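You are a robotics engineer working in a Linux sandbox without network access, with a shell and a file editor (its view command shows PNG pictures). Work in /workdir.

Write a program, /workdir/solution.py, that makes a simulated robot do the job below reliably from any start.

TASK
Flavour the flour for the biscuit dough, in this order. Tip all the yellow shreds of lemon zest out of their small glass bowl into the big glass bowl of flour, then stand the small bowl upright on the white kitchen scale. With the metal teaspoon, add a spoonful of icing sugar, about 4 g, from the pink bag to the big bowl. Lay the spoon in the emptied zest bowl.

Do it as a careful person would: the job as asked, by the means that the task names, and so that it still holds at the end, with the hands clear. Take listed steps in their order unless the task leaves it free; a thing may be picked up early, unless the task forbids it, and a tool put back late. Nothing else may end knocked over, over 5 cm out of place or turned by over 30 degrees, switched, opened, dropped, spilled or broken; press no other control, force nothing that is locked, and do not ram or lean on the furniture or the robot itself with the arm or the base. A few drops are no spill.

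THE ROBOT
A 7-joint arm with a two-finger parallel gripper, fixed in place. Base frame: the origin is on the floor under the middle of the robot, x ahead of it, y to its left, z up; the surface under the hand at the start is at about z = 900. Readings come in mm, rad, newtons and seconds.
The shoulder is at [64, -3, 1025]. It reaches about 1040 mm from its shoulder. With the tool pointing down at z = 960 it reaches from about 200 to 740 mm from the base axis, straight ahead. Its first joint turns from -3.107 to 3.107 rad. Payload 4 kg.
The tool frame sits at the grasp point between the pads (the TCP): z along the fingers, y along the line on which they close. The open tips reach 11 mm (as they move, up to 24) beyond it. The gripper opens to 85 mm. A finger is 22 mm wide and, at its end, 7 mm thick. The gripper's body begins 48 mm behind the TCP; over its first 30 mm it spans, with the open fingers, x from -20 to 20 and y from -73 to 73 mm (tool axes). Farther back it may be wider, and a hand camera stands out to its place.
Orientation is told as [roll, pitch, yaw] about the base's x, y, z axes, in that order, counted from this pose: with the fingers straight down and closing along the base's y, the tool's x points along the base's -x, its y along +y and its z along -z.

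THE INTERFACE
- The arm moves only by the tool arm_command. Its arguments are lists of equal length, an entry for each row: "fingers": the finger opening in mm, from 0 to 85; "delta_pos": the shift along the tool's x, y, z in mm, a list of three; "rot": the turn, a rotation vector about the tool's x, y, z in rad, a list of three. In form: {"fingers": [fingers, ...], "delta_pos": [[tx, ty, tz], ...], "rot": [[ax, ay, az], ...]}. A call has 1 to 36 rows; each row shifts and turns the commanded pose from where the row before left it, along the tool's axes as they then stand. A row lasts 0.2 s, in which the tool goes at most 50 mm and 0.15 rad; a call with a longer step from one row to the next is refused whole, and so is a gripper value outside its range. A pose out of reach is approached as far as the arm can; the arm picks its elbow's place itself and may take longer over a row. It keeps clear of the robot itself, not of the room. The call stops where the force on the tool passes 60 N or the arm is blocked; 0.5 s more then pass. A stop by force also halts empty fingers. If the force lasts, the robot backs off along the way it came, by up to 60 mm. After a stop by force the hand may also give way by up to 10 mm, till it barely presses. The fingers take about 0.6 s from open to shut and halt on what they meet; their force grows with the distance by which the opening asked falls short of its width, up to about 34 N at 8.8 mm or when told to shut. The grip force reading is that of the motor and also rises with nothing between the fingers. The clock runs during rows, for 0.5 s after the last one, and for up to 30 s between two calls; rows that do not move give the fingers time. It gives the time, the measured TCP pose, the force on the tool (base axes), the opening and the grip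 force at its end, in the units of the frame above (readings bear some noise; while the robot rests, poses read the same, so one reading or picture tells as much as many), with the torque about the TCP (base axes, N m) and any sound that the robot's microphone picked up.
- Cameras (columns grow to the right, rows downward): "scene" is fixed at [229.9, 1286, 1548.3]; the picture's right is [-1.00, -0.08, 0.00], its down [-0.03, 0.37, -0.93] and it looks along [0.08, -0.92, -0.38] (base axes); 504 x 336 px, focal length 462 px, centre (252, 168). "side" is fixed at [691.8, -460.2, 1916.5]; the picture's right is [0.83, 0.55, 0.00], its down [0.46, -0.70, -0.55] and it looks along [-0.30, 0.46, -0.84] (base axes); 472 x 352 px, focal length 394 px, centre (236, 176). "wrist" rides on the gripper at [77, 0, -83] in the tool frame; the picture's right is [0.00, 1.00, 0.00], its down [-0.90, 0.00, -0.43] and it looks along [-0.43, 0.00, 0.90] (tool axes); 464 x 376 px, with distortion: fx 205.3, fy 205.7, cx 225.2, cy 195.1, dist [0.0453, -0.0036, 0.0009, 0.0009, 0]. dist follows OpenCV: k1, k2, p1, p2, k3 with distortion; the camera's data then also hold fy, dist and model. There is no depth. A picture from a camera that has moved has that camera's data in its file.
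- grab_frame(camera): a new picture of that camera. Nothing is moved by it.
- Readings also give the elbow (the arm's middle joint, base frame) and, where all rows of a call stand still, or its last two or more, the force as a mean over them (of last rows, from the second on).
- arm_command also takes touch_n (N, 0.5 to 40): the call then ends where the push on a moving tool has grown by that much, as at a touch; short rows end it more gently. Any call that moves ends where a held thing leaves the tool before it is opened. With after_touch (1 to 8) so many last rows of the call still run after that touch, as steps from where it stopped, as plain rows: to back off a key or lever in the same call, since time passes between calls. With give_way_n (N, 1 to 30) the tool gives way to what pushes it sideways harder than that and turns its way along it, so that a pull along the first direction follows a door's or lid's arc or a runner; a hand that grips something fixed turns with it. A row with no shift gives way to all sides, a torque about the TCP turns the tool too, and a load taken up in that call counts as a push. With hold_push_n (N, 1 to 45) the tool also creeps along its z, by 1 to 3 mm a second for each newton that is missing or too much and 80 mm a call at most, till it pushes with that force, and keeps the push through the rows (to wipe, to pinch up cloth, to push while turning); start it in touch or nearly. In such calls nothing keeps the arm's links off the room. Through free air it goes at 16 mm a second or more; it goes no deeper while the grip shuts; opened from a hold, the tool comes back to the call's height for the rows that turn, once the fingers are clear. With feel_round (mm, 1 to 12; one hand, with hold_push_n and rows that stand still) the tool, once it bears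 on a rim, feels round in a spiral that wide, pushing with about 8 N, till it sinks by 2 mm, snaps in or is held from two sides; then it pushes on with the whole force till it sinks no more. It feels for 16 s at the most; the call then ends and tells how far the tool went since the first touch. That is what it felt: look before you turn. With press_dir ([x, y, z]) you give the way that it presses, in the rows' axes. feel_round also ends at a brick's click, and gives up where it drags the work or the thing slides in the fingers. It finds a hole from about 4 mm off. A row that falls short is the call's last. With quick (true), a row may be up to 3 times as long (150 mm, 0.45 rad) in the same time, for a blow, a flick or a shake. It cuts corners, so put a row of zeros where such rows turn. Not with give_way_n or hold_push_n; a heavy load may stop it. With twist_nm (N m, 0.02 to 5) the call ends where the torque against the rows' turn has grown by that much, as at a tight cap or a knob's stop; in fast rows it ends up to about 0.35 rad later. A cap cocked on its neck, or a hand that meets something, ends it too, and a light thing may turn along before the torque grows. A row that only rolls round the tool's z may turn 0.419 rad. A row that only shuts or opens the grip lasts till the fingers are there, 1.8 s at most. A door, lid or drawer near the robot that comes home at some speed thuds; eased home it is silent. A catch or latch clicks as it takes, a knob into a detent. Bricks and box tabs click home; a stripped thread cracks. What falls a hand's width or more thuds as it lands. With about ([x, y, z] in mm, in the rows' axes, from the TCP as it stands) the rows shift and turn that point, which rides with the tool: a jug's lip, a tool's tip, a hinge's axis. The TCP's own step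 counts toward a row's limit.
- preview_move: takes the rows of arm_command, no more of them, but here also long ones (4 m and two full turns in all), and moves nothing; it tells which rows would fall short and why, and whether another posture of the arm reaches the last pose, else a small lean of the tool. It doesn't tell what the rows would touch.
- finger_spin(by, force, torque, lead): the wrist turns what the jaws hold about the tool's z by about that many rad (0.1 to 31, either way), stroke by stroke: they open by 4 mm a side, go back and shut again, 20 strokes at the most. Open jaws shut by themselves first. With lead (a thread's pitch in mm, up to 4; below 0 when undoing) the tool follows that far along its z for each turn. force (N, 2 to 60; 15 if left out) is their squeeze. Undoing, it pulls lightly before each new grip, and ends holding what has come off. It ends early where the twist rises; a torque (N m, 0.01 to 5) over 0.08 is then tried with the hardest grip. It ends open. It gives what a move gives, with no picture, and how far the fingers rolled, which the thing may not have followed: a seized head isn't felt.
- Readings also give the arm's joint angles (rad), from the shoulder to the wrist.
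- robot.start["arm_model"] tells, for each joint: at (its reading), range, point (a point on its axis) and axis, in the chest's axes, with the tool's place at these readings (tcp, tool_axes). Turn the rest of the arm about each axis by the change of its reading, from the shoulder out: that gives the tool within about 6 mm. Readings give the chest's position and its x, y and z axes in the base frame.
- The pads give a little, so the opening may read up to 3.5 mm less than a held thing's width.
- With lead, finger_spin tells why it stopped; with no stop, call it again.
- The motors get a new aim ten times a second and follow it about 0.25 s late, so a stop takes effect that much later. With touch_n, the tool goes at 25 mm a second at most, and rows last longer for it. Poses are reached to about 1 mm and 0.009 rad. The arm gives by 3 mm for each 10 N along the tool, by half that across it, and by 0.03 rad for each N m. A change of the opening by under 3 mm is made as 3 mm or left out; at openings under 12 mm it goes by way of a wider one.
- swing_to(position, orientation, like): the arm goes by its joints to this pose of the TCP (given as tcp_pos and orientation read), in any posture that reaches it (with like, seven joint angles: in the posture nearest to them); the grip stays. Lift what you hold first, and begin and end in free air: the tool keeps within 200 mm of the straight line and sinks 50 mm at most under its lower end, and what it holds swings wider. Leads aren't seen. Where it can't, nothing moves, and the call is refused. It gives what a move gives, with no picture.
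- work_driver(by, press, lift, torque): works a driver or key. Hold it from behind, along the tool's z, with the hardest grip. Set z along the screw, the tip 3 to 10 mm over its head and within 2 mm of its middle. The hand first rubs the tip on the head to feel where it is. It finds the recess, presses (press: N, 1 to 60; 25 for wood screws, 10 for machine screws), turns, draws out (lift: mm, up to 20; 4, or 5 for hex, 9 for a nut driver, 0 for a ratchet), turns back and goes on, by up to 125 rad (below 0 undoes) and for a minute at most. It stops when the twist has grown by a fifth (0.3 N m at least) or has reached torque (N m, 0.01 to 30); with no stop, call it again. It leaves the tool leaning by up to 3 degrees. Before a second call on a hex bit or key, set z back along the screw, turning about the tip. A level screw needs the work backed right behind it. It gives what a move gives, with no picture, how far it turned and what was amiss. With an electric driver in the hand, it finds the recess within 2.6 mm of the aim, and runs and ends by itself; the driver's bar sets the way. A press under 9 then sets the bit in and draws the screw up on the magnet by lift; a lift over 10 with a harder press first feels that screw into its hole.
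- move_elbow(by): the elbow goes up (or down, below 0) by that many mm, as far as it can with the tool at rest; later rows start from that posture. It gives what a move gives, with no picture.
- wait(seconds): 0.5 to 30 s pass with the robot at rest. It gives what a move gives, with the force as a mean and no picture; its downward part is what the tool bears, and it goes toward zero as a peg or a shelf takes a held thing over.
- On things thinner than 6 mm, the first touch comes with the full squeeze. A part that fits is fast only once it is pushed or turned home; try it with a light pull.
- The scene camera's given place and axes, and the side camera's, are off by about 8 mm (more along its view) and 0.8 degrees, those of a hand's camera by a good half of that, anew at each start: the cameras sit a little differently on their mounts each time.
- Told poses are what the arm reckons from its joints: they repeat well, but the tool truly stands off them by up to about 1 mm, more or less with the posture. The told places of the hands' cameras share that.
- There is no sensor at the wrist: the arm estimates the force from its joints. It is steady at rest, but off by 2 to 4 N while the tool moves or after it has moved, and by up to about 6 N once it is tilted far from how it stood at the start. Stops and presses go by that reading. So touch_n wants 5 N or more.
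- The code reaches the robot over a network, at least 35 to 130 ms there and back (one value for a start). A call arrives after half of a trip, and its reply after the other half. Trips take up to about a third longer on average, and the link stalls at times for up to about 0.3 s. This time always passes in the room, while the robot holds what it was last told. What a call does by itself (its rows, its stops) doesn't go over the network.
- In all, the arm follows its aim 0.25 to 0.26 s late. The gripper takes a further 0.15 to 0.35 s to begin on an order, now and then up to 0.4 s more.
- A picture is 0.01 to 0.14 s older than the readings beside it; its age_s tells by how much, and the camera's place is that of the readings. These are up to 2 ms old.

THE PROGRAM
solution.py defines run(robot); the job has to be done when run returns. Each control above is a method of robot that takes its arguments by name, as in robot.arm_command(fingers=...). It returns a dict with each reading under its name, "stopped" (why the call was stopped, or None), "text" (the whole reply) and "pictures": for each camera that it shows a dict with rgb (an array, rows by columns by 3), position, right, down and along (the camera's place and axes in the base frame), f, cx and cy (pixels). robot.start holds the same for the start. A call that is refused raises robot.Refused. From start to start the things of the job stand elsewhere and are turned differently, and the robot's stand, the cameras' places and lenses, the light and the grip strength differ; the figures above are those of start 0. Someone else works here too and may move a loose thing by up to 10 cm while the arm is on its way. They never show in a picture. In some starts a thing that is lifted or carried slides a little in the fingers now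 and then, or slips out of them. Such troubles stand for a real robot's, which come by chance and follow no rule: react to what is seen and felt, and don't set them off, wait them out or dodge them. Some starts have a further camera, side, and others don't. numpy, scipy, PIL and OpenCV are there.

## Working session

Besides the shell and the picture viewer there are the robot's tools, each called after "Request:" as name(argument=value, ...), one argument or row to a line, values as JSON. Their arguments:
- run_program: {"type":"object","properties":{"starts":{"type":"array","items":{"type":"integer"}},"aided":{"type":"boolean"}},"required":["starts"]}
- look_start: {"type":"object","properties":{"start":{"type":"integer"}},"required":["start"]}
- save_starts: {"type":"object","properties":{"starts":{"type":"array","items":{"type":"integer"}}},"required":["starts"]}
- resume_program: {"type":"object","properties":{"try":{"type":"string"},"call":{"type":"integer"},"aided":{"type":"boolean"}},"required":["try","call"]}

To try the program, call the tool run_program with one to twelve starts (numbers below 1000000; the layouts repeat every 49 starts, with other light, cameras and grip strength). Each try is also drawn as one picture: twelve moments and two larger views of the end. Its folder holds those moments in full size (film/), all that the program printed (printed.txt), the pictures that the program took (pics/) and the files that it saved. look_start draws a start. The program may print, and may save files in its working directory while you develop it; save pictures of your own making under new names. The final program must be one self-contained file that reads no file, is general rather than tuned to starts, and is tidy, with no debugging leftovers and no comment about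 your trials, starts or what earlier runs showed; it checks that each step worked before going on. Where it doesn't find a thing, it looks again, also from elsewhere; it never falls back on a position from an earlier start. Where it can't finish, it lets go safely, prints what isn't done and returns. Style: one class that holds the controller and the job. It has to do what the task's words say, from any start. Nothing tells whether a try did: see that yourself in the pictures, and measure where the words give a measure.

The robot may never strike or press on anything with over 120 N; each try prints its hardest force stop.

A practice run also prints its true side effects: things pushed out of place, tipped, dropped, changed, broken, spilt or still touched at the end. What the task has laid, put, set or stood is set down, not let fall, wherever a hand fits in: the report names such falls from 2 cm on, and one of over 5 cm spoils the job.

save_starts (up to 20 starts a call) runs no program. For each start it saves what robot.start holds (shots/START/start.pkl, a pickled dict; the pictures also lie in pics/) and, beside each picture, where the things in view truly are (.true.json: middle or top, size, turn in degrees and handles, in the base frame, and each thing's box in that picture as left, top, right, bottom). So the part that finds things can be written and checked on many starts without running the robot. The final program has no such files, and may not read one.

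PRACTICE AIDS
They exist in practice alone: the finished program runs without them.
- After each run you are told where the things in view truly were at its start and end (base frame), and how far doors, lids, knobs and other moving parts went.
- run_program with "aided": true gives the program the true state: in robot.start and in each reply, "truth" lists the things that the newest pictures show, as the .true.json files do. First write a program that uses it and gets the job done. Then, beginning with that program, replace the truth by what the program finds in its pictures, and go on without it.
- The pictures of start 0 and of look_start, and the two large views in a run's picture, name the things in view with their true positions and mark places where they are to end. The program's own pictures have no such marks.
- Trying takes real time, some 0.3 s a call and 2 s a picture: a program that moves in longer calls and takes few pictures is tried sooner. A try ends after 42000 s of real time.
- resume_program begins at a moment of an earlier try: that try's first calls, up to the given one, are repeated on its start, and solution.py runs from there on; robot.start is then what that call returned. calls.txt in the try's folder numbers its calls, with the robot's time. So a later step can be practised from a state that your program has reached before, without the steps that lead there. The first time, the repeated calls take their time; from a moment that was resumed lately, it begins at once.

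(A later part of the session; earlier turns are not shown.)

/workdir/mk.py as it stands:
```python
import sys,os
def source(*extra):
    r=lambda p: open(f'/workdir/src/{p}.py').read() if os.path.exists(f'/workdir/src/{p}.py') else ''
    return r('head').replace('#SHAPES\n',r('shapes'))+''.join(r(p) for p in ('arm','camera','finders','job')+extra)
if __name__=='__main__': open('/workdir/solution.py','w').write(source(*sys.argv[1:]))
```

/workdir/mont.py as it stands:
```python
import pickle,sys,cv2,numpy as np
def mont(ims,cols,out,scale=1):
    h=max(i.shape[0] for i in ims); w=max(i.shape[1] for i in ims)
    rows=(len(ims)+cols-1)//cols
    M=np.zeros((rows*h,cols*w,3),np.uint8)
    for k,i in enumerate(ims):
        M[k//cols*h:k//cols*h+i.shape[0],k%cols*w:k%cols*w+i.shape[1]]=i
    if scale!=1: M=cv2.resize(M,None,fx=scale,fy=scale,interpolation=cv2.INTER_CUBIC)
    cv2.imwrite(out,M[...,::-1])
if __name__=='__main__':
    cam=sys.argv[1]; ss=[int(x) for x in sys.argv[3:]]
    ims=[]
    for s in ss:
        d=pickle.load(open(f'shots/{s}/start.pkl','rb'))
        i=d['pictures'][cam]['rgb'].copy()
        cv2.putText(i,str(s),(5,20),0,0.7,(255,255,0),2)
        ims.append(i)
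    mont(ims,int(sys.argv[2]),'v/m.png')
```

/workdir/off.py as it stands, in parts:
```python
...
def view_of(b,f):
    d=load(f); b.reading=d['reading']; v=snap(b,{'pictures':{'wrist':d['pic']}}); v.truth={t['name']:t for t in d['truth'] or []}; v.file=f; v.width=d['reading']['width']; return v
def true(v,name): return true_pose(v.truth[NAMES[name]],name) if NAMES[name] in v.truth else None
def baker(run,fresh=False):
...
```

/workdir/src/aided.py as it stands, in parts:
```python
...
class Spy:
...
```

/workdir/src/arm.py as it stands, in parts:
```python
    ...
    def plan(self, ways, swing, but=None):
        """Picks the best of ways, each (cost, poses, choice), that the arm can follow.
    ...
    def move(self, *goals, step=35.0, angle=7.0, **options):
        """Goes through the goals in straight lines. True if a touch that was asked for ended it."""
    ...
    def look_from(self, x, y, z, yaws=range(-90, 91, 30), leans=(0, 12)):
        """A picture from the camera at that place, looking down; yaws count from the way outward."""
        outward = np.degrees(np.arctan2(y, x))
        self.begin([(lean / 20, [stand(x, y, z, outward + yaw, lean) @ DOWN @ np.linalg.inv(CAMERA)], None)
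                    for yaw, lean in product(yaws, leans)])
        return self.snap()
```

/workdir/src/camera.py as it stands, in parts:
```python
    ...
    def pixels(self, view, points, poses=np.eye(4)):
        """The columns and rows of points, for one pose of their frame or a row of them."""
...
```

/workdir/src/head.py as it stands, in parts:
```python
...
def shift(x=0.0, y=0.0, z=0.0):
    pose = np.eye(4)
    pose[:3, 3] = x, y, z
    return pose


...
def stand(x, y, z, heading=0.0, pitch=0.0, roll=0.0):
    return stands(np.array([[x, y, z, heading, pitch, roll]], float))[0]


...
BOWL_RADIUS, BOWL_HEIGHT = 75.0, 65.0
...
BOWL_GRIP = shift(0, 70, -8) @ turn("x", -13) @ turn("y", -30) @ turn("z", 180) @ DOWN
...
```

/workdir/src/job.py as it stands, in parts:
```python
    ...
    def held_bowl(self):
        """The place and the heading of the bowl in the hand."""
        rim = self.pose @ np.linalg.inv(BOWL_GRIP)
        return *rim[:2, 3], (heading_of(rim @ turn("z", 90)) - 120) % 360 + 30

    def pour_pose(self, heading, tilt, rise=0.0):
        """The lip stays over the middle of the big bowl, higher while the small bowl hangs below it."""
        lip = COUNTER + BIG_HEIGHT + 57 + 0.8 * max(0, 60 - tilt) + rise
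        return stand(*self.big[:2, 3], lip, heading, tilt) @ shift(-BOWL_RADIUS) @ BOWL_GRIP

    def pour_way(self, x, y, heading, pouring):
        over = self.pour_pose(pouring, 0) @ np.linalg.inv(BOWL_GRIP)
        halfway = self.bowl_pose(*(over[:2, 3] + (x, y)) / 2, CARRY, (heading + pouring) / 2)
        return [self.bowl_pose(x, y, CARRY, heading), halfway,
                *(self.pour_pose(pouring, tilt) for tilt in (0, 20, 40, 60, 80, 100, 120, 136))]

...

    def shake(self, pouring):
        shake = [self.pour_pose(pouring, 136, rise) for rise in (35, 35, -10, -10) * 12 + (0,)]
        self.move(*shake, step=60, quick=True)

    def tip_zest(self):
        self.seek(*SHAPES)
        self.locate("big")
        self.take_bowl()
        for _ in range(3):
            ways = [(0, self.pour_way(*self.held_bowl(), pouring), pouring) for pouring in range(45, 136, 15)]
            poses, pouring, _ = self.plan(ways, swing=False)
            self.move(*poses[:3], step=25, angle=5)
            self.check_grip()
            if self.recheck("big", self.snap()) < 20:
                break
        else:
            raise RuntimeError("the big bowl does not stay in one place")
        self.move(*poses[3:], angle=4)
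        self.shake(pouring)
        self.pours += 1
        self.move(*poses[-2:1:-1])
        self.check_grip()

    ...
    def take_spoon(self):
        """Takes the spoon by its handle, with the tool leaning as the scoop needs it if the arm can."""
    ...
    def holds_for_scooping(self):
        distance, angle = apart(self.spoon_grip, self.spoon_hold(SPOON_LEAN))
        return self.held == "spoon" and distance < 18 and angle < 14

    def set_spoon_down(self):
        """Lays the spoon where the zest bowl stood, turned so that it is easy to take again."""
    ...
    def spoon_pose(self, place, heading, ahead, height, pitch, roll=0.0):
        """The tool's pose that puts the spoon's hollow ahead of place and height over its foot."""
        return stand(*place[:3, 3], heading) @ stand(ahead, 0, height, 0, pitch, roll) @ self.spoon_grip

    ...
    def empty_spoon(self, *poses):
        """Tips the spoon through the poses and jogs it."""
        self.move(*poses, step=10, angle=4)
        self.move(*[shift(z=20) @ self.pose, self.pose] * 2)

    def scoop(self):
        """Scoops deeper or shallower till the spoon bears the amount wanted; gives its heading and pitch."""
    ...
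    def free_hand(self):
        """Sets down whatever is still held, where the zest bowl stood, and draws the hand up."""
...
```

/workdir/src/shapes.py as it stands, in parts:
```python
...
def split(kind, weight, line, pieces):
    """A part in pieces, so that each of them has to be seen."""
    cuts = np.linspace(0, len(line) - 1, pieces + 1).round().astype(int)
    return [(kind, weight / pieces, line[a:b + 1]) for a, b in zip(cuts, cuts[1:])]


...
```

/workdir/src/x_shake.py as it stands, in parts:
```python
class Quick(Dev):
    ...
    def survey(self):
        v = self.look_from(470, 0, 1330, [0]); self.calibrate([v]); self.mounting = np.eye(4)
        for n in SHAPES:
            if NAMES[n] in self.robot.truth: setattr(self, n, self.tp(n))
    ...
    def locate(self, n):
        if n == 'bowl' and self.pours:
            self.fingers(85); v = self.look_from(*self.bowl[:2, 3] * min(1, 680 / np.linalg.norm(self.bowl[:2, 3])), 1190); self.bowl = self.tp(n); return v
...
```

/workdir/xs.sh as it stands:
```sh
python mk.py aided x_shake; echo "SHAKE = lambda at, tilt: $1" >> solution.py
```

Request:
run_program(
  starts=[12,15,19,28],
  aided=true,
)

```text
start 12: the program ran to its end; ended at 70 s after 30 calls; force stops 0; side effects: none; picture: runs/025_start12/film.png
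truly, at the start (base frame, mm): zest bowl middle [440.0, 80.0, 933.0], turned -90.0 degrees; glass mixing bowl middle [530.0, -180.0, 959.0], turned -90.0 degrees; kitchen scale pan top [703.0, 56.0, 918.0], turned -87.0 degrees; teaspoon middle [401.0, 391.0, 907.0], turned 86.0 degrees; bag of icing sugar middle [470.0, -410.0, 969.0], turned -90.0 degrees; kitchen scale tare button middle [602.0, -4.0, 919.0], slid to -0.0 (shut 0.0, open 2.0)
truly, at the end (base frame, mm): zest bowl middle [719.0, 70.0, 951.0], turned -138.0 degrees; glass mixing bowl middle [530.0, -180.0, 959.0], turned -90.0 degrees; kitchen scale pan top [703.0, 56.0, 918.0], turned -87.0 degrees; teaspoon middle [401.0, 391.0, 907.0], turned 86.0 degrees; bag of icing sugar middle [470.0, -410.0, 969.0], turned -90.0 degrees; kitchen scale middle [685.0, 55.0, 909.0], turned -87.0 degrees; kitchen scale tare button middle [602.0, -4.0, 919.0], slid to -0.0 (shut 0.0, open 2.0); pastry brush middle [700.0, 260.0, 906.0], turned -2.0 degrees; filling bowl middle [900.0, 0.0, 927.0], turned -90.0 degrees; icing bowl middle [905.0, 145.0, 927.0], turned -90.0 degrees; biscuit dough middle [650.0, 400.0, 912.0]; ring biscuit middle [848.0, 340.0, 909.0], turned -5.0 degrees; round biscuit middle [890.0, 316.0, 909.0], turned -90.0 degrees; lid middle [1080.0, 135.0, 1145.0], turned -80.0 degrees; ring biscuit middle [848.0, 390.0, 909.0], turned -22.0 degrees
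truly, parts that move: kitchen scale tare button slides from 0 (shut) to 2 (open) mm: -0 at the start, -0 to -0 on the way, -0 at the end; top baking unit drawer slides from 0 (shut) to 475 (open) mm: 0 at the start, 0 to 0 on the way, 0 at the end
YELLOW 0 off 21.0
Done.

start 15: the program ran to its end; ended at 72 s after 30 calls; force stops 0; side effects: none; picture: runs/025_start15/film.png
truly, at the start (base frame, mm): zest bowl middle [346.0, 145.0, 933.0], turned -99.0 degrees; glass mixing bowl middle [480.0, -130.0, 959.0], turned -90.0 degrees; kitchen scale pan top [653.0, 106.0, 918.0], turned -87.0 degrees; teaspoon middle [392.0, 320.0, 907.0], turned -138.0 degrees; bag of icing sugar middle [429.0, -320.0, 969.0], turned 166.0 degrees; kitchen scale tare button middle [552.0, 45.0, 919.0], slid to -0.0 (shut 0.0, open 2.0)
truly, at the end (base frame, mm): zest bowl middle [656.0, 106.0, 951.0], turned 174.0 degrees; glass mixing bowl middle [480.0, -130.0, 959.0], turned -90.0 degrees; kitchen scale pan top [653.0, 106.0, 918.0], turned -87.0 degrees; teaspoon middle [392.0, 320.0, 907.0], turned -138.0 degrees; bag of icing sugar middle [429.0, -320.0, 969.0], turned 166.0 degrees; kitchen scale middle [635.0, 105.0, 909.0], turned -87.0 degrees; kitchen scale tare button middle [552.0, 45.0, 919.0], slid to -0.0 (shut 0.0, open 2.0); pastry brush middle [650.0, 310.0, 906.0], turned -2.0 degrees; filling bowl middle [850.0, 50.0, 927.0], turned -90.0 degrees; icing bowl middle [855.0, 195.0, 927.0], turned -90.0 degrees; ring biscuit middle [798.0, 390.0, 909.0], turned -5.0 degrees; round biscuit middle [840.0, 366.0, 909.0], turned -90.0 degrees; biscuit dough middle [600.0, 450.0, 912.0]; lid middle [1030.0, 185.0, 1145.0],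 turned -80.0 degrees; open bag of flour middle [1025.0, 50.0, 994.0], turned -96.0 degrees; amaretto bottle middle [1030.0, 185.0, 1026.0], turned -80.0 degrees
truly, parts that move: kitchen scale tare button slides from 0 (shut) to 2 (open) mm: -0 at the start, -0 to -0 on the way, -0 at the end; top baking unit drawer slides from 0 (shut) to 475 (open) mm: 0 at the start, 0 to 0 on the way, 0 at the end
YELLOW 0 off 3.0
Done.

start 19: the program ran to its end; ended at 77 s after 32 calls; force stops 0; side effects: none; picture: runs/025_start19/film.png
truly, at the start (base frame, mm): zest bowl middle [333.0, 157.0, 933.0], turned 178.0 degrees; glass mixing bowl middle [480.0, -80.0, 959.0], turned -90.0 degrees; kitchen scale pan top [653.0, 156.0, 918.0], turned -87.0 degrees; teaspoon middle [451.0, 461.0, 907.0], turned 122.0 degrees; bag of icing sugar middle [308.0, -286.0, 969.0], turned 4.0 degrees; kitchen scale tare button middle [552.0, 95.0, 919.0], slid to -0.0 (shut 0.0, open 2.0); kitchen scale middle [635.0, 155.0, 909.0], turned -87.0 degrees
truly, at the end (base frame, mm): zest bowl middle [654.0, 159.0, 951.0], turned 121.0 degrees; glass mixing bowl middle [480.0, -80.0, 959.0], turned -90.0 degrees; kitchen scale pan top [653.0, 156.0, 918.0], turned -87.0 degrees; teaspoon middle [451.0, 461.0, 907.0], turned 122.0 degrees; bag of icing sugar middle [308.0, -286.0, 969.0], turned 4.0 degrees; kitchen scale middle [635.0, 155.0, 909.0], turned -87.0 degrees; kitchen scale tare button middle [552.0, 95.0, 919.0], slid to -0.0 (shut 0.0, open 2.0); pastry brush middle [650.0, 360.0, 906.0], turned -2.0 degrees; filling bowl middle [850.0, 100.0, 927.0], turned -90.0 degrees; icing bowl middle [855.0, 245.0, 927.0], turned -90.0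 degrees; ring biscuit middle [798.0, 440.0, 909.0], turned -5.0 degrees; round biscuit middle [840.0, 416.0, 909.0], turned -90.0 degrees; biscuit dough middle [600.0, 500.0, 912.0]; lid middle [1030.0, 235.0, 1145.0], turned -80.0 degrees; open bag of flour middle [1025.0, 100.0, 994.0], turned -96.0 degrees; amaretto bottle middle [1030.0, 235.0, 1026.0], turned -80.0 degrees
truly, parts that move: kitchen scale tare button slides from 0 (shut) to 2 (open) mm: -0 at the start, -0 to -0 on the way, -0 at the end; top baking unit drawer slides from 0 (shut) to 475 (open) mm: 0 at the start, 0 to 0 on the way, 0 at the end
YELLOW 0 off 3.0
Done.

start 28: the program ran to its end; ended at 70 s after 30 calls; force stops 0; side effects: none; picture: runs/025_start28/film.png
truly, at the start (base frame, mm): zest bowl middle [330.0, 105.0, 933.0], turned 3.0 degrees; glass mixing bowl middle [480.0, -130.0, 959.0], turned -90.0 degrees; kitchen scale pan top [653.0, 106.0, 918.0], turned -87.0 degrees; teaspoon middle [388.0, 428.0, 907.0], turned 20.0 degrees; bag of icing sugar middle [403.0, -337.0, 969.0], turned -172.0 degrees
truly, at the end (base frame, mm): zest bowl middle [667.0, 118.0, 951.0], turned -68.0 degrees; glass mixing bowl middle [480.0, -130.0, 959.0], turned -90.0 degrees; kitchen scale pan top [653.0, 106.0, 918.0], turned -87.0 degrees; teaspoon middle [388.0, 428.0, 907.0], turned 20.0 degrees; bag of icing sugar middle [403.0, -337.0, 969.0], turned -172.0 degrees; kitchen scale middle [635.0, 105.0, 909.0], turned -87.0 degrees; kitchen scale tare button middle [552.0, 45.0, 919.0], slid to -0.0 (shut 0.0, open 2.0); pastry brush middle [650.0, 310.0, 906.0], turned -2.0 degrees; filling bowl middle [850.0, 50.0, 927.0], turned -90.0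 degrees; icing bowl middle [855.0, 195.0, 927.0], turned -90.0 degrees; ring biscuit middle [798.0, 390.0, 909.0], turned -5.0 degrees; round biscuit middle [840.0, 366.0, 909.0], turned -90.0 degrees; biscuit dough middle [600.0, 450.0, 912.0]; open bag of flour middle [1025.0, 50.0, 994.0], turned -96.0 degrees; ring biscuit middle [798.0, 439.0, 909.0], turned -22.0 degrees; biscuit plate middle [840.0, 415.0, 912.0], turned -90.0 degrees
truly, parts that move: kitchen scale tare button slides from 0 (shut) to 2 (open) mm: -0 at the start, -0 to -0 on the way, -0 at the end
YELLOW 16 off 18.0
Done.
```

```bash
cd /workdir && ./xs.sh "([at(35,35),at(35,35),at(-35,-5),at(-35,-5)]*3+[at(-20,55),at(-20,55),at(15,-10),at(15,-10)])*2"
```

```text
(no output)
```

Request:
run_program(
  starts=[28,26,25,35],
  aided=true,
)

```text
start 28: the program ran to its end; ended at 76 s after 30 calls; force stops 0; side effects: none; picture: runs/026_start28/film.png
truly, at the start (base frame, mm): zest bowl middle [330.0, 105.0, 933.0], turned 3.0 degrees; glass mixing bowl middle [480.0, -130.0, 959.0], turned -90.0 degrees; kitchen scale pan top [653.0, 106.0, 918.0], turned -87.0 degrees; teaspoon middle [388.0, 428.0, 907.0], turned 20.0 degrees; bag of icing sugar middle [403.0, -337.0, 969.0], turned -172.0 degrees
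truly, at the end (base frame, mm): zest bowl middle [671.0, 124.0, 951.0], turned -63.0 degrees; glass mixing bowl middle [480.0, -130.0, 959.0], turned -90.0 degrees; kitchen scale pan top [653.0, 106.0, 918.0], turned -87.0 degrees; teaspoon middle [388.0, 428.0, 907.0], turned 20.0 degrees; bag of icing sugar middle [403.0, -337.0, 969.0], turned -172.0 degrees; kitchen scale middle [635.0, 105.0, 909.0], turned -87.0 degrees; kitchen scale tare button middle [552.0, 45.0, 919.0], slid to -0.0 (shut 0.0, open 2.0); pastry brush middle [650.0, 310.0, 906.0], turned -2.0 degrees; filling bowl middle [850.0, 50.0, 927.0], turned -90.0 degrees; icing bowl middle [855.0, 195.0, 927.0], turned -90.0 degrees; ring biscuit middle [798.0, 390.0, 909.0], turned -5.0 degrees; round biscuit middle [840.0, 366.0, 909.0], turned -90.0 degrees; biscuit dough middle [600.0, 450.0, 912.0]; open bag of flour middle [1025.0, 50.0, 994.0], turned -96.0 degrees; ring biscuit middle [798.0, 439.0, 909.0], turned -22.0 degrees; biscuit plate middle [840.0, 415.0, 912.0], turned -90.0 degrees
truly, parts that move: kitchen scale tare button slides from 0 (shut) to 2 (open) mm: -0 at the start, -0 to -0 on the way, -0 at the end
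YELLOW 0 off 25.0
Done.

start 26: the program ran to its end; ended at 75 s after 30 calls; force stops 0; side effects: none; picture: runs/026_start26/film.png
truly, at the start (base frame, mm): zest bowl middle [322.0, 157.0, 933.0], turned -92.0 degrees; glass mixing bowl middle [480.0, -130.0, 959.0], turned -90.0 degrees; kitchen scale pan top [653.0, 106.0, 918.0], turned -87.0 degrees; teaspoon middle [384.0, 365.0, 907.0], turned -101.0 degrees; bag of icing sugar middle [416.0, -335.0, 969.0], turned 118.0 degrees; kitchen scale tare button middle [552.0, 45.0, 919.0], slid to -0.0 (shut 0.0, open 2.0)
truly, at the end (base frame, mm): zest bowl middle [664.0, 117.0, 951.0], turned -177.0 degrees; glass mixing bowl middle [480.0, -130.0, 959.0], turned -90.0 degrees; kitchen scale pan top [653.0, 106.0, 918.0], turned -87.0 degrees; teaspoon middle [384.0, 365.0, 907.0], turned -101.0 degrees; bag of icing sugar middle [416.0, -335.0, 969.0], turned 118.0 degrees; kitchen scale middle [635.0, 105.0, 909.0], turned -87.0 degrees; kitchen scale tare button middle [552.0, 45.0, 919.0], slid to -0.0 (shut 0.0, open 2.0); pastry brush middle [650.0, 310.0, 906.0], turned -2.0 degrees; filling bowl middle [850.0, 50.0, 927.0], turned -90.0 degrees; icing bowl middle [855.0, 195.0, 927.0], turned -90.0 degrees; ring biscuit middle [798.0, 390.0, 909.0], turned -5.0 degrees; round biscuit middle [840.0, 366.0, 909.0], turned -90.0 degrees; biscuit dough middle [600.0, 450.0, 912.0]; lid middle [1030.0, 185.0, 1145.0], turned -80.0 degrees; open bag of flour middle [1025.0, 50.0, 994.0], turned -96.0 degrees; ring biscuit middle [798.0, 439.0, 909.0], turned -22.0 degrees
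truly, parts that move: kitchen scale tare button slides from 0 (shut) to 2 (open) mm: -0 at the start, -0 to -0 on the way, -0 at the end; top baking unit drawer slides from 0 (shut) to 475 (open) mm: 0 at the start, 0 to 0 on the way, 0 at the end
YELLOW 0 off 16.0
Done.

start 25: the program ran to its end; ended at 81 s after 32 calls; force stops 0; side effects: none; picture: runs/026_start25/film.png
truly, at the start (base frame, mm): zest bowl middle [373.0, 103.0, 933.0], turned -174.0 degrees; glass mixing bowl middle [480.0, -130.0, 959.0], turned -90.0 degrees; kitchen scale pan top [653.0, 106.0, 918.0], turned -87.0 degrees; teaspoon middle [401.0, 497.0, 907.0], turned -108.0 degrees; bag of icing sugar middle [389.0, -359.0, 969.0], turned -109.0 degrees
truly, at the end (base frame, mm): zest bowl middle [654.0, 109.0, 951.0], turned 144.0 degrees; glass mixing bowl middle [480.0, -130.0, 959.0], turned -90.0 degrees; kitchen scale pan top [653.0, 106.0, 918.0], turned -87.0 degrees; teaspoon middle [401.0, 497.0, 907.0], turned -108.0 degrees; bag of icing sugar middle [389.0, -359.0, 969.0], turned -109.0 degrees; kitchen scale middle [635.0, 105.0, 909.0], turned -87.0 degrees; kitchen scale tare button middle [552.0, 45.0, 919.0], slid to -0.0 (shut 0.0, open 2.0); pastry brush middle [650.0, 310.0, 906.0], turned -2.0 degrees; filling bowl middle [850.0, 50.0, 927.0], turned -90.0 degrees; icing bowl middle [855.0, 195.0, 927.0], turned -90.0 degrees; ring biscuit middle [798.0, 390.0, 909.0], turned -5.0 degrees; round biscuit middle [840.0, 366.0, 909.0], turned -90.0 degrees; biscuit dough middle [600.0, 450.0, 912.0]; lid middle [1030.0, 185.0, 1145.0], turned -80.0 degrees; open bag of flour middle [1025.0, 50.0, 994.0], turned -96.0 degrees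; ring biscuit middle [798.0, 439.0, 909.0], turned -22.0 degrees
truly, parts that move: kitchen scale tare button slides from 0 (shut) to 2 (open) mm: -0 at the start, -0 to -0 on the way, -0 at the end; top baking unit drawer slides from 0 (shut) to 475 (open) mm: 0 at the start, 0 to 0 on the way, 0 at the end
YELLOW 0 off 3.0
Done.

start 35: the program ran to its end; ended at 77 s after 31 calls; force stops 0; side effects: none; picture: runs/026_start35/film.png
truly, at the start (base frame, mm): zest bowl middle [402.0, 113.0, 933.0], turned 2.0 degrees; glass mixing bowl middle [480.0, -130.0, 959.0], turned -90.0 degrees; kitchen scale pan top [653.0, 106.0, 918.0], turned -87.0 degrees; teaspoon middle [383.0, 407.0, 907.0], turned -154.0 degrees; bag of icing sugar middle [327.0, -329.0, 969.0], turned 158.0 degrees
truly, at the end (base frame, mm): zest bowl middle [660.0, 116.0, 951.0], turned -22.0 degrees; glass mixing bowl middle [480.0, -130.0, 959.0], turned -90.0 degrees; kitchen scale pan top [653.0, 106.0, 918.0], turned -87.0 degrees; teaspoon middle [383.0, 407.0, 907.0], turned -154.0 degrees; bag of icing sugar middle [327.0, -329.0, 969.0], turned 158.0 degrees; kitchen scale middle [635.0, 105.0, 909.0], turned -87.0 degrees; kitchen scale tare button middle [552.0, 45.0, 919.0], slid to -0.0 (shut 0.0, open 2.0); pastry brush middle [650.0, 310.0, 906.0], turned -2.0 degrees; filling bowl middle [850.0, 50.0, 927.0], turned -90.0 degrees; icing bowl middle [855.0, 195.0, 927.0], turned -90.0 degrees; ring biscuit middle [798.0, 390.0, 909.0], turned -5.0 degrees; round biscuit middle [840.0, 366.0, 909.0], turned -90.0 degrees; biscuit dough middle [600.0, 450.0, 912.0]; lid middle [1030.0, 185.0, 1145.0], turned -80.0 degrees; open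 bag of flour middle [1025.0, 50.0, 994.0], turned -96.0 degrees; ring biscuit middle [798.0, 439.0, 909.0], turned -22.0 degrees
truly, parts that move: kitchen scale tare button slides from 0 (shut) to 2 (open) mm: -0 at the start, -0 to -0 on the way, -0 at the end; top baking unit drawer slides from 0 (shut) to 475 (open) mm: 0 at the start, 0 to 0 on the way, 0 at the end
YELLOW 0 off 12.0
Done.
```

```bash
cd /workdir && python - <<'E'
s=open('src/job.py').read()
def rep(a,b):
    global s
    assert s.count(a)==1,(s.count(a),a)
    s=s.replace(a,b)
a=s.index("    def shake(self"); b=s.index("    def tip_zest"); s=s[:a]+s[b:]
rep('''    def pour_pose(self, heading, tilt, rise=0.0):''','''    def pour_pose(self, heading, tilt, ahead=0.0, rise=0.0):''')
rep('''        return stand(*self.big[:2, 3], lip, heading, tilt) @ shift(-BOWL_RADIUS) @ BOWL_GRIP
''','''        return stand(*self.big[:2, 3], lip, heading) @ stand(ahead, 0, 0, 0, tilt) @ shift(-BOWL_RADIUS) @ BOWL_GRIP
''')
rep('''        over = self.pour_pose(pouring, 0) @''','''        """Up, over the big bowl and ever steeper; the last four poses are the ends of two slanting shakes."""
        over = self.pour_pose(pouring, 0) @''')
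rep('''(0, 20, 40, 60, 80, 100, 120, 136))]''','''(0, 20, 40, 60, 80, 100, 120, 136)),
                *(self.pour_pose(pouring, 136, *end) for end in ((35, 35), (-35, -5), (-20, 55), (15, -10)))]''')
rep('''            ways = [(0, self.pour_way(*self.held_bowl(), pouring), pouring) for pouring in range(45, 136, 15)]
            poses, pouring, _ = self.plan(ways, swing=False)
''','''            ways = [(0, self.pour_way(*self.held_bowl(), pouring), None) for pouring in range(45, 136, 15)]
            poses = self.plan(ways, swing=False)[0]
''')
rep('''        self.move(*poses[3:], angle=4)
        self.shake(pouring)
        self.pours += 1
        self.move(*poses[-2:1:-1])
''','''        self.move(*poses[3:-4], angle=4)
        shakes = (poses[-4:-2] * 3 + poses[-2:]) * 2
        self.move(*np.repeat(shakes, 2, axis=0), poses[-5], step=150, quick=True)
        self.pours += 1
        self.move(*poses[-6:1:-1])
''')
open('src/job.py','w').write(s)
E
cat src/weigh_dev.py; cat lcd.py
```

```text
class Weigher(Aided):
    extras = 3
    def extra(self, dip):
        self.dip = dip
        print('EXTRA dip', dip)
        heading, level = self.scoop()
        self.move(self.spoon_pose(self.bag, heading, 8, 185, level), step=14)
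        ways = []
        for change, lv, (p, r) in product(range(-180, 181, 20), (15, 30), ((72, 0), (50, 65), (50, -65))):
            h = heading + change
            mid = shift(*(self.bag[:3, 3] + self.bowl[:3, 3]) / 2)
            ways.append((abs(change) / 200 + lv / 30 + abs(r) / 30, [self.spoon_pose(mid, (heading + h) / 2, 0, 185, lv), self.spoon_pose(self.bowl, h, 0, 140, lv),
                 self.spoon_pose(self.bowl, h, 0, 90, 35), self.spoon_pose(self.bowl, h, 0, 70, 45), self.spoon_pose(self.bowl, h, 0, 70, p, r)], None))
        try: poses = self.plan(ways, swing=False, but='bowl')[0]
        except RuntimeError:
            print('no way for extra'); p = self.scoop_way(heading, level); self.empty_spoon(p[-1], *p[-2:-6:-1], p[1]); self.move(p[0]); return
        self.move(*poses[:2], step=14, angle=3)
        self.empty_spoon(*poses[2:])
        self.move(*poses[-2:0:-1])
        self.lcd()
    def lcd(self):
        x, y = self.scale[:2, 3]
        self.robot.tag = 'lcd'; self.look_from(x - 130, y + 110, 1270, yaws=(-25,), leans=(0,)); self.robot.tag = ''
    def work(self):
        self.survey(); self.spare_place = self.bowl[:2, 3]; self.bowl = shift(*self.scale[:2, 3], 885)
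        rng = np.random.default_rng(int(self.bag[0, 3] * 7 + self.spoon[1, 3]) % 1000)
        dips = list(np.round(np.array([80, 74, 70, 66, 62]) + rng.uniform(-3, 3, 5)))
        for _ in range(12):
            try:
                if not dips: break
                if not self.held:
                    self.locate('bag'); self.take_spoon()
                    if not self.holds_for_scooping(): self.set_spoon_down(); self.take_spoon()
                self.extra(dips[0]); dips.pop(0)
            except RuntimeError as e:
                print(e); self.free_hand()
def run(robot):
    Weigher(Spy(robot)).work()
import pickle,glob,sys,cv2,numpy as np,re
from mont import mont
from geo import *
ims=[]
for d in sys.argv[1:]:
    fs=sorted(glob.glob(f'runs/{d}/*.pkl'))
    lcd=[f for f in fs if f.endswith('=lcd.pkl') or ('stand_bowl.locate' in f) or ('lay_spoon.locate' in f)]
    row=[]
    for f in lcd[:6]:
        D=load(f); t=[x for x in D['truth'] if x['name']=='kitchen scale pan'][0]['top']
        i=plane(D['pic'],np.array(t)+[-101,0,0],[0,-1,0],[1,0,0],(-40,40),(-22,22),0.35)
        cv2.putText(i,d[4:]+' '+f.split('/')[2][:3],(5,15),0,0.45,(255,0,0),1); row.append(i)
    row+= [np.zeros_like(row[0])]*(6-len(row)); ims+=row
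mont(ims,6,'v/m.png',1)
```

```bash
cd /workdir && cat > src/x_weigh.py <<'E'
SUGAR_WANTED = (-1, 99)
class Weigher(Dev):
    def weigh(self, a, b):
        self.g = super().weigh(a, b); return self.g
    def extra(self):
        heading, level = self.scoop()
        print('SCOOP', self.robot.n, round(self.g, 1), self.dip)
        self.dip = np.clip(self.dip + np.clip(2 * (self.g - 4.2), -7, 7) - 1.5, 58, 105)
        ways = []
        for change, lv, (p, r) in product(range(-180, 181, 20), (15, 30), ((72, 0), (50, 65), (50, -65))):
            h = heading + change
            mid = shift(*(self.bag[:3, 3] + self.pan[:3, 3]) / 2)
            ways.append((abs(change) / 200 + lv / 30 + abs(r) / 30, [self.spoon_pose(mid, (heading + h) / 2, 0, 185, lv), self.spoon_pose(self.pan, h, 0, 140, lv),
                 self.spoon_pose(self.pan, h, 0, 90, 35), self.spoon_pose(self.pan, h, 0, 70, 45), self.spoon_pose(self.pan, h, 0, 70, p, r)], None))
        poses = self.plan(ways, swing=False)[0]
        self.move(*poses[:2], step=14, angle=3)
        self.empty_spoon(*poses[2:])
        self.move(*poses[-2:0:-1])
        self.lcd()
    def lcd(self):
        x, y = self.scale[:2, 3]
        self.look_from(x - 130, y + 110, 1270, yaws=(-25,), leans=(0,))
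    def work(self):
        self.survey(); self.spare_place = (self.spoon @ shift(-47))[:2, 3]; self.pan = shift(*self.scale[:2, 3], 885)
        n = 0
        for _ in range(14):
            try:
                if n == 8: break
                if not self.held:
                    self.locate('bag'); self.take_spoon()
                    if not self.holds_for_scooping(): self.set_spoon_down(); self.take_spoon()
                self.extra(); n += 1
            except RuntimeError as e:
                print(e); self.free_hand()
def run(robot):
    Weigher(Spy(robot)).work()
E
python mk.py aided x_weigh
cat > lcd.py <<'E'
from off import *
ims=[]
for d in sys.argv[1:]:
    b=baker(d); row=[]
    for f in sorted(glob.glob(f'runs/{d}/*lcd*.pkl'))[:8]:
        v=view_of(b,f); X,Y=np.meshgrid(np.arange(-30,30,0.5),np.arange(-88,-116,-0.5))
        u,w=b.pixels(v,np.c_[X.ravel(),Y.ravel(),0*X.ravel()],true(v,'scale'))
        i=np.uint8(cv2.remap(v.rgb,u.reshape(X.shape),w.reshape(X.shape),cv2.INTER_CUBIC).clip(0,255))
        cv2.putText(i,d[9:]+' '+f.split('/')[2][:3],(2,10),0,0.35,(255,0,0),1); row.append(i)
    ims+=row+[np.zeros((56,120,3),np.uint8)]*(8-len(row))
mont(ims,8,'v/m.png',1)
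E
```

```text
(no output)
```

Request:
run_program(
  starts=[14,16,17,18,20,21],
  aided=true,
)

```text
start 14: the program ran to its end; ended at 706 s after 298 calls; force stops 0; side effects: spilled 24 ml or g; teaspoon is still touched; something was spilt; picture: runs/027_start14/film.png
truly, at the start (base frame, mm): zest bowl middle [389.0, 57.0, 933.0], turned 80.0 degrees; glass mixing bowl middle [530.0, -180.0, 959.0], turned -90.0 degrees; kitchen scale pan top [703.0, 56.0, 918.0], turned -87.0 degrees; teaspoon middle [528.0, 263.0, 907.0], turned 125.0 degrees; bag of icing sugar middle [399.0, -408.0, 969.0], turned 150.0 degrees
truly, at the end (base frame, mm): zest bowl middle [389.0, 57.0, 933.0], turned 80.0 degrees; glass mixing bowl middle [530.0, -180.0, 959.0], turned -90.0 degrees; kitchen scale pan top [703.0, 56.0, 918.0], turned -87.0 degrees; teaspoon middle [552.0, 171.0, 1142.0], turned -9.0 degrees; bag of icing sugar middle [398.0, -408.0, 969.0], turned 150.0 degrees; kitchen scale tare button middle [602.0, -4.0, 919.0], slid to -0.0 (shut 0.0, open 2.0); kitchen scale middle [685.0, 55.0, 909.0], turned -87.0 degrees; pastry brush middle [700.0, 260.0, 906.0], turned -2.0 degrees; biscuit dough middle [650.0, 400.0, 912.0]; ring biscuit middle [848.0, 340.0, 909.0], turned -5.0 degrees; icing bowl middle [905.0, 145.0, 927.0], turned -90.0 degrees
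truly, parts that move: kitchen scale tare button slides from 0 (shut) to 2 (open) mm: -0 at the start, -0 to -0 on the way, -0 at the end; top baking unit drawer slides from 0 (shut) to 475 (open) mm: 0 at the start, 0 to 0 on the way, 0 at the end; cooker front left knob turns from 180 (shut) to 0 (open) degrees: 180 at the start, 180 to 180 on the way, 180 at the end
32 swing_to REFUSED it found no way there; nothing moved [-0.81  0.49  0.18  0.76 -0.17  1.62 -2.71] extra/scoop/begin/swing
SCOOP 41 3.1 80.0
48 swing_to REFUSED it found no way there; nothing moved [ 0.61  0.14  0.13  1.34  0.25  1.23 -0.67] extra/lcd/look_from/begin/swing
53 swing_to REFUSED it found no way there; nothing moved [-0.8   0.5   0.18  0.75 -0.17  1.63 -2.71] extra/scoop/begin/swing
SCOOP 70 1.8 76.38224
77 swing_to REFUSED it found no way there; nothing moved [ 0.61  0.14  0.13  1.34  0.25  1.23 -0.67] extra/lcd/look_from/begin/swing
SCOOP 98 3.9 70.11488
105 swing_to REFUSED it found no way there; nothing moved [ 0.61  0.14  0.13  1.34  0.25  1.23 -0.67] extra/lcd/look_from/begin/swing
the spoon has slid too far in the fingers
SCOOP 162 3.0 68.06
169 swing_to REFUSED it found no way there; nothing moved [ 0.61  0.14  0.13  1.34  0.25  1.23 -0.67] extra/lcd/look_from/begin/swing
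SCOOP 181 2.9 64.16576
188 swing_to REFUSED it found no way there; nothing moved [ 0.61  0.14  0.13  1.34  0.25  1.23 -0.67] extra/lcd/look_from/begin/swing
SCOOP 200 1.7 60.10640000000001
211 swing_to REFUSED it found no way there; nothing moved [-0.87  0.57 -0.02  0.59 -0.01  1.8  -2.77] extra/scoop/begin/swing
the spoon has slid too far in the fingers
SCOOP 269 4.0 58.0
276 swing_to REFUSED it found no way there; nothing moved [ 0.61  0.14  0.13  1.34  0.25  1.23 -0.67] extra/lcd/look_from/begin/swing
SCOOP 288 2.5 58.0
295 swing_to REFUSED it found no way there; nothing moved [ 0.61  0.14  0.13  1.34  0.25  1.23 -0.67] extra/lcd/look_from/begin/swing

start 16: the program ran to its end; ended at 1304 s after 678 calls; force stops 0; side effects: spilled 7 ml or g; something was spilt; picture: runs/027_start16/film.png
truly, at the start (base frame, mm): zest bowl middle [424.0, 156.0, 933.0], turned 95.0 degrees; glass mixing bowl middle [580.0, -80.0, 959.0], turned -90.0 degrees; kitchen scale pan top [753.0, 156.0, 918.0], turned -87.0 degrees; teaspoon middle [452.0, 398.0, 907.0], turned 90.0 degrees; bag of icing sugar middle [434.0, -285.0, 969.0], turned 32.0 degrees
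truly, at the end (base frame, mm): zest bowl middle [424.0, 156.0, 933.0], turned 95.0 degrees; glass mixing bowl middle [580.0, -80.0, 959.0], turned -90.0 degrees; kitchen scale pan top [753.0, 156.0, 918.0], turned -87.0 degrees; teaspoon middle [454.0, 399.0, 907.0], turned -74.0 degrees; bag of icing sugar middle [424.0, -291.0, 969.0], turned 32.0 degrees; biscuit dough middle [700.0, 500.0, 912.0]; pastry brush middle [750.0, 360.0, 906.0], turned -2.0 degrees; kitchen scale middle [735.0, 155.0, 909.0], turned -87.0 degrees
truly, parts that move: kitchen scale tare button slides from 0 (shut) to 2 (open) mm: -0 at the start, -0 to -0 on the way, -0 at the end; top baking unit drawer slides from 0 (shut) to 475 (open) mm: 0 at the start, 0 to 0 on the way, 0 at the end; right baking cupboard door turns from 0 (shut) to 108 (open) degrees: 0 at the start, 0 to 0 on the way, 0 at the end; cooker front left knob turns from 180 (shut) to 0 (open) degrees: 180 at the start, 180 to 180 on the way, 180 at the end
SCOOP 39 4.7 80.0
the arm has no way to do that
SCOOP 90 0.0 79.5848
the arm has no way to do that
the arm has no way to do that
the spoon has slid too far in the fingers
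SCOOP 202 4.6 71.0848
the arm has no way to do that
the spoon sits askew in the fingers
SCOOP 308 4.9 70.39696
the arm has no way to do that
SCOOP 359 0.0 70.39264
the arm has no way to do that
SCOOP 410 3.9 61.89264
the arm has no way to do that
SCOOP 461 0.0 59.83776
the arm has no way to do that
SCOOP 512 0.0 58.0
the arm has no way to do that
the spoon sits askew in the fingers
SCOOP 618 5.9 58.0
the arm has no way to do that
SCOOP 669 0.0 59.8696
the arm has no way to do that

start 17: the program ran to its end; ended at 819 s after 341 calls; force stops 0; side effects: spilled 24 ml or g; teaspoon is still touched; something was spilt; picture: runs/027_start17/film.png
truly, at the start (base frame, mm): zest bowl middle [468.0, 92.0, 933.0], turned -91.0 degrees; glass mixing bowl middle [530.0, -130.0, 959.0], turned -90.0 degrees; kitchen scale pan top [703.0, 106.0, 918.0], turned -87.0 degrees; teaspoon middle [411.0, 299.0, 907.0], turned 58.0 degrees; bag of icing sugar middle [414.0, -354.0, 969.0], turned 82.0 degrees
truly, at the end (base frame, mm): zest bowl middle [468.0, 92.0, 933.0], turned -91.0 degrees; glass mixing bowl middle [530.0, -130.0, 959.0], turned -90.0 degrees; kitchen scale pan top [703.0, 106.0, 918.0], turned -87.0 degrees; teaspoon middle [570.0, 220.0, 1150.0], turned -4.0 degrees; bag of icing sugar middle [414.0, -353.0, 969.0], turned 81.0 degrees; kitchen scale tare button middle [602.0, 45.0, 919.0], slid to -0.0 (shut 0.0, open 2.0); kitchen scale middle [685.0, 105.0, 909.0], turned -87.0 degrees; pastry brush middle [700.0, 310.0, 906.0], turned -2.0 degrees; biscuit dough middle [650.0, 450.0, 912.0]; ring biscuit middle [848.0, 390.0, 909.0], turned -5.0 degrees; icing bowl middle [905.0, 195.0, 927.0], turned -90.0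 degrees
truly, parts that move: kitchen scale tare button slides from 0 (shut) to 2 (open) mm: -0 at the start, -0 to -0 on the way, -0 at the end; top baking unit drawer slides from 0 (shut) to 475 (open) mm: 0 at the start, 0 to 0 on the way, 0 at the end; right baking cupboard door turns from 0 (shut) to 108 (open) degrees: 0 at the start, 0 to 0 on the way, 0 at the end; cooker front left knob turns from 180 (shut) to 0 (open) degrees: 180 at the start, 180 to 180 on the way, 180 at the end; cooker back left knob turns from 180 (shut) to 0 (open) degrees: 180 at the start, 180 to 180 on the way, 180 at the end
SCOOP 40 1.6 80.0
47 swing_to REFUSED it found no way there; nothing moved [ 0.48  0.2  -0.15  1.27  0.33  1.26 -0.73] extra/lcd/look_from/begin/swing
SCOOP 59 3.5 73.39472
66 swing_to REFUSED it found no way there; nothing moved [ 0.48  0.2  -0.15  1.27  0.33  1.26 -0.73] extra/lcd/look_from/begin/swing
SCOOP 78 3.2 70.39904000000001
the arm has no way to do that
SCOOP 138 3.2 66.85040000000001
145 swing_to REFUSED it found no way there; nothing moved [ 0.48  0.2  -0.15  1.27  0.33  1.26 -0.73] extra/lcd/look_from/begin/swing
the spoon has slid too far in the fingers
SCOOP 204 3.2 63.29024000000001
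211 swing_to REFUSED it found no way there; nothing moved [ 0.48  0.2  -0.15  1.27  0.33  1.26 -0.73] extra/lcd/look_from/begin/swing
SCOOP 223 2.7 59.79536000000001
230 swing_to REFUSED it found no way there; nothing moved [ 0.48  0.2  -0.15  1.27  0.33  1.26 -0.73] extra/lcd/look_from/begin/swing
SCOOP 242 3.2 58.0
249 swing_to REFUSED it found no way there; nothing moved [ 0.48  0.2  -0.15  1.27  0.33  1.26 -0.73] extra/lcd/look_from/begin/swing
a pose was out of reach
SCOOP 312 0.0 58.0
319 swing_to REFUSED it found no way there; nothing moved [ 0.48  0.2  -0.15  1.27  0.33  1.26 -0.73] extra/lcd/look_from/begin/swing
SCOOP 331 1.2 58.0
338 swing_to REFUSED it found no way there; nothing moved [ 0.48  0.2  -0.15  1.27  0.33  1.26 -0.73] extra/lcd/look_from/begin/swing

start 18: the program ran to its end; ended at 1323 s after 671 calls; force stops 0; side effects: spilled 16 ml or g; something was spilt; picture: runs/027_start18/film.png
truly, at the start (base frame, mm): zest bowl middle [380.0, 154.0, 933.0], turned -64.0 degrees; glass mixing bowl middle [530.0, -130.0, 959.0], turned -90.0 degrees; kitchen scale pan top [703.0, 106.0, 918.0], turned -87.0 degrees; teaspoon middle [424.0, 330.0, 907.0], turned 47.0 degrees; bag of icing sugar middle [400.0, -340.0, 969.0], turned 142.0 degrees; kitchen scale tare button middle [602.0, 45.0, 919.0], slid to -0.0 (shut 0.0, open 2.0)
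truly, at the end (base frame, mm): zest bowl middle [380.0, 154.0, 933.0], turned -64.0 degrees; glass mixing bowl middle [530.0, -130.0, 959.0], turned -90.0 degrees; kitchen scale pan top [703.0, 106.0, 918.0], turned -87.0 degrees; teaspoon middle [431.0, 337.0, 907.0], turned 88.0 degrees; bag of icing sugar middle [400.0, -340.0, 969.0], turned 142.0 degrees; biscuit dough middle [650.0, 450.0, 912.0]; pastry brush middle [700.0, 310.0, 906.0], turned -2.0 degrees; kitchen scale middle [685.0, 105.0, 909.0], turned -87.0 degrees
truly, parts that move: kitchen scale tare button slides from 0 (shut) to 2 (open) mm: -0 at the start, -0 to -0 on the way, -0 at the end; top baking unit drawer slides from 0 (shut) to 475 (open) mm: 0 at the start, 0 to 0 on the way, 0 at the end; right baking cupboard door turns from 0 (shut) to 108 (open) degrees: 0 at the start, 0 to 0 on the way, 0 at the end; cooker front left knob turns from 180 (shut) to 0 (open) degrees: 180 at the start, 180 to 180 on the way, 180 at the end
SCOOP 39 3.8 80.0
46 swing_to REFUSED it found no way there; nothing moved [ 0.47  0.2  -0.16  1.27  0.34  1.26 -0.74] extra/lcd/look_from/begin/swing
51 swing_to REFUSED it found no way there; nothing moved [-1.32  0.6  -1.32  0.93  0.76  1.71  2.74] extra/scoop/begin/swing
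SCOOP 59 4.6 77.6648
the arm has no way to do that
SCOOP 111 2.3 77.01152
the arm has no way to do that
SCOOP 172 4.1 71.7656
the arm has no way to do that
SCOOP 224 0.0 70.11776
the arm has no way to do that
stopped in row 5: the held thing left the tool; the commanded pose is now the measured one
the spoon has slid too far in the fingers
SCOOP 383 4.0 61.617760000000004
the arm has no way to do that
stopped in row 5: the held thing left the tool; the commanded pose is now the measured one
SCOOP 481 3.1 59.789440000000006
the arm has no way to do that
SCOOP 533 0.0 58.0
the arm has no way to do that
SCOOP 585 4.7 58.0
592 swing_to REFUSED it found no way there; nothing moved [ 0.47  0.2  -0.16  1.27  0.34  1.26 -0.74] extra/lcd/look_from/begin/swing
597 swing_to REFUSED it found no way there; nothing moved [-1.35  0.61 -1.39  0.97  0.79  1.69  2.74] extra/scoop/begin/swing
SCOOP 605 3.2 58.0
the arm has no way to do that
the spoon sits askew in the fingers

start 20: the program crashed; ended at 67 s after 29 calls; force stops 0; side effects: teaspoon is still touched; picture: runs/027_start20/film.png
truly, at the start (base frame, mm): zest bowl middle [440.0, 130.0, 933.0], turned -90.0 degrees; glass mixing bowl middle [530.0, -130.0, 959.0], turned -90.0 degrees; kitchen scale pan top [703.0, 106.0, 918.0], turned -87.0 degrees; teaspoon middle [472.0, 529.0, 907.0], turned -171.0 degrees; bag of icing sugar middle [440.0, -342.0, 969.0], turned 17.0 degrees; kitchen scale tare button middle [602.0, 45.0, 919.0], slid to -0.0 (shut 0.0, open 2.0)
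truly, at the end (base frame, mm): zest bowl middle [440.0, 130.0, 933.0], turned -90.0 degrees; glass mixing bowl middle [530.0, -130.0, 959.0], turned -90.0 degrees; kitchen scale pan top [703.0, 106.0, 918.0], turned -87.0 degrees; teaspoon middle [472.0, 529.0, 943.0], turned -171.0 degrees; bag of icing sugar middle [440.0, -342.0, 969.0], turned 17.0 degrees; biscuit dough middle [650.0, 450.0, 912.0]; unbaked ring biscuit middle [645.0, 740.0, 906.0], turned -67.0 degrees; rolling pin middle [775.0, 585.0, 928.0], turned 0.0 degrees; unbaked ring biscuit middle [725.0, 742.0, 906.0], turned -21.0 degrees; pastry brush middle [700.0, 310.0, 906.0], turned -2.0 degrees; unbaked round biscuit middle [645.0, 830.0, 906.0], turned -90.0 degrees; ring biscuit middle [848.0, 439.0, 909.0], turned -22.0 degrees; baking tray middle [765.0, 785.0, 909.0], turned 0.0 degrees; unbaked round biscuit middle [725.0, 826.0, 906.0], turned -44.0 degrees; ring biscuit middle [848.0, 390.0, 909.0], turned -5.0 degrees; ring biscuit middle [890.0, 463.0, 909.0], turned -39.0 degrees
truly, parts that move: kitchen scale tare button slides from 0 (shut) to 2 (open) mm: -0 at the start, -0 to -0 on the way, -0 at the end; top baking unit drawer slides from 0 (shut) to 475 (open) mm: 0 at the start, 0 to 0 on the way, 0 at the end
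the arm has no way to do that
Traceback (most recent call last):
  File "solution.py", line 1024, in work
    if not self.holds_for_scooping(): self.set_spoon_down(); self.take_spoon()
                                      ~~~~~~~~~~~~~~~~~~~^^
  File "solution.py", line 781, in set_spoon_down
    self.spoon = self.begin(ways)
                 ~~~~~~~~~~^^^^^^
  File "solution.py", line 362, in begin
    poses, choice, posture = self.plan(ways, swing=True, but=but)
                             ~~~~~~~~~^^^^^^^^^^^^^^^^^^^^^^^^^^^
  File "solution.py", line 284, in plan
    raise RuntimeError("the arm has no way to do that")
RuntimeError: the arm has no way to do that

During handling of the above exception, another exception occurred:

Traceback (most recent call last):
  File "solution.py", line 1029, in run
    Weigher(Spy(robot)).work()
    ~~~~~~~~~~~~~~~~~~~~~~~~^^
  File "solution.py", line 1027, in work
    print(e); self.free_hand()
              ~~~~~~~~~~~~~~^^
  File "solution.py", line 906, in free_hand
    self.set_spoon_down()
    ~~~~~~~~~~~~~~~~~~~^^
  File "solution.py", line 781, in set_spoon_down
    self.spoon = self.begin(ways)
                 ~~~~~~~~~~^^^^^^
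  File "solution.py", line 362, in begin
    poses, choice, posture = self.plan(ways, swing=True, but=but)
                             ~~~~~~~~~^^^^^^^^^^^^^^^^^^^^^^^^^^^
  File "solution.py", line 284, in plan
    raise RuntimeError("the arm has no way to do that")
RuntimeError: the arm has no way to do that

start 21: the program ran to its end; ended at 1451 s after 712 calls; force stops 0; side effects: spilled 11 ml or g; something was spilt; picture: runs/027_start21/film.png
truly, at the start (base frame, mm): zest bowl middle [389.0, 229.0, 933.0], turned 55.0 degrees; glass mixing bowl middle [530.0, -80.0, 959.0], turned -90.0 degrees; kitchen scale pan top [703.0, 156.0, 918.0], turned -87.0 degrees; teaspoon middle [444.0, 491.0, 907.0], turned -170.0 degrees; bag of icing sugar middle [355.0, -282.0, 969.0], turned 155.0 degrees
truly, at the end (base frame, mm): zest bowl middle [389.0, 229.0, 933.0], turned 55.0 degrees; glass mixing bowl middle [530.0, -80.0, 959.0], turned -90.0 degrees; kitchen scale pan top [703.0, 156.0, 918.0], turned -87.0 degrees; teaspoon middle [460.0, 490.0, 907.0], turned 80.0 degrees; bag of icing sugar middle [352.0, -281.0, 969.0], turned 155.0 degrees; biscuit dough middle [650.0, 500.0, 912.0]; pastry brush middle [700.0, 360.0, 906.0], turned -2.0 degrees; rolling pin middle [775.0, 635.0, 928.0], turned 0.0 degrees; kitchen scale middle [685.0, 155.0, 909.0], turned -87.0 degrees; unbaked ring biscuit middle [645.0, 790.0, 906.0], turned -67.0 degrees
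truly, parts that move: kitchen scale tare button slides from 0 (shut) to 2 (open) mm: -0 at the start, -0 to -0 on the way, -0 at the end; top baking unit drawer slides from 0 (shut) to 475 (open) mm: 0 at the start, 0 to 0 on the way, 0 at the end; cooker front left knob turns from 180 (shut) to 0 (open) degrees: 180 at the start, 180 to 180 on the way, 180 at the end; right baking cupboard door turns from 0 (shut) to 108 (open) degrees: 0 at the start, 0 to 0 on the way, 0 at the end
SCOOP 75 3.2 80.0
the arm has no way to do that
SCOOP 127 3.7 76.4168
134 swing_to REFUSED it found no way there; nothing moved [ 0.61  0.26 -0.07  1.19  0.31  1.27 -0.71] extra/lcd/look_from/begin/swing
the spoon has slid too far in the fingers
SCOOP 209 1.9 73.98176
the arm has no way to do that
stopped in row 4: the held thing left the tool; the commanded pose is now the measured one
SCOOP 306 4.4 67.92559999999999
the arm has no way to do that
stopped in row 9: the held thing left the tool; the commanded pose is now the measured one
SCOOP 402 3.7 66.79999999999998
the arm has no way to do that
SCOOP 454 0.0 64.39183999999999
the arm has no way to do that
stopped in row 5: the held thing left the tool; the commanded pose is now the measured one
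stopped in row 5: the held thing left the tool; the commanded pose is now the measured one
SCOOP 594 5.6 58.0
the arm has no way to do that
606 swing_to REFUSED it found no way there; nothing moved [-0.85 -0.18 -0.01  1.8  -0.08  1.08  0.19] locate/look_from/begin/swing
SCOOP 647 0.0 59.38192
the arm has no way to do that
the spoon sits askew in the fingers
```

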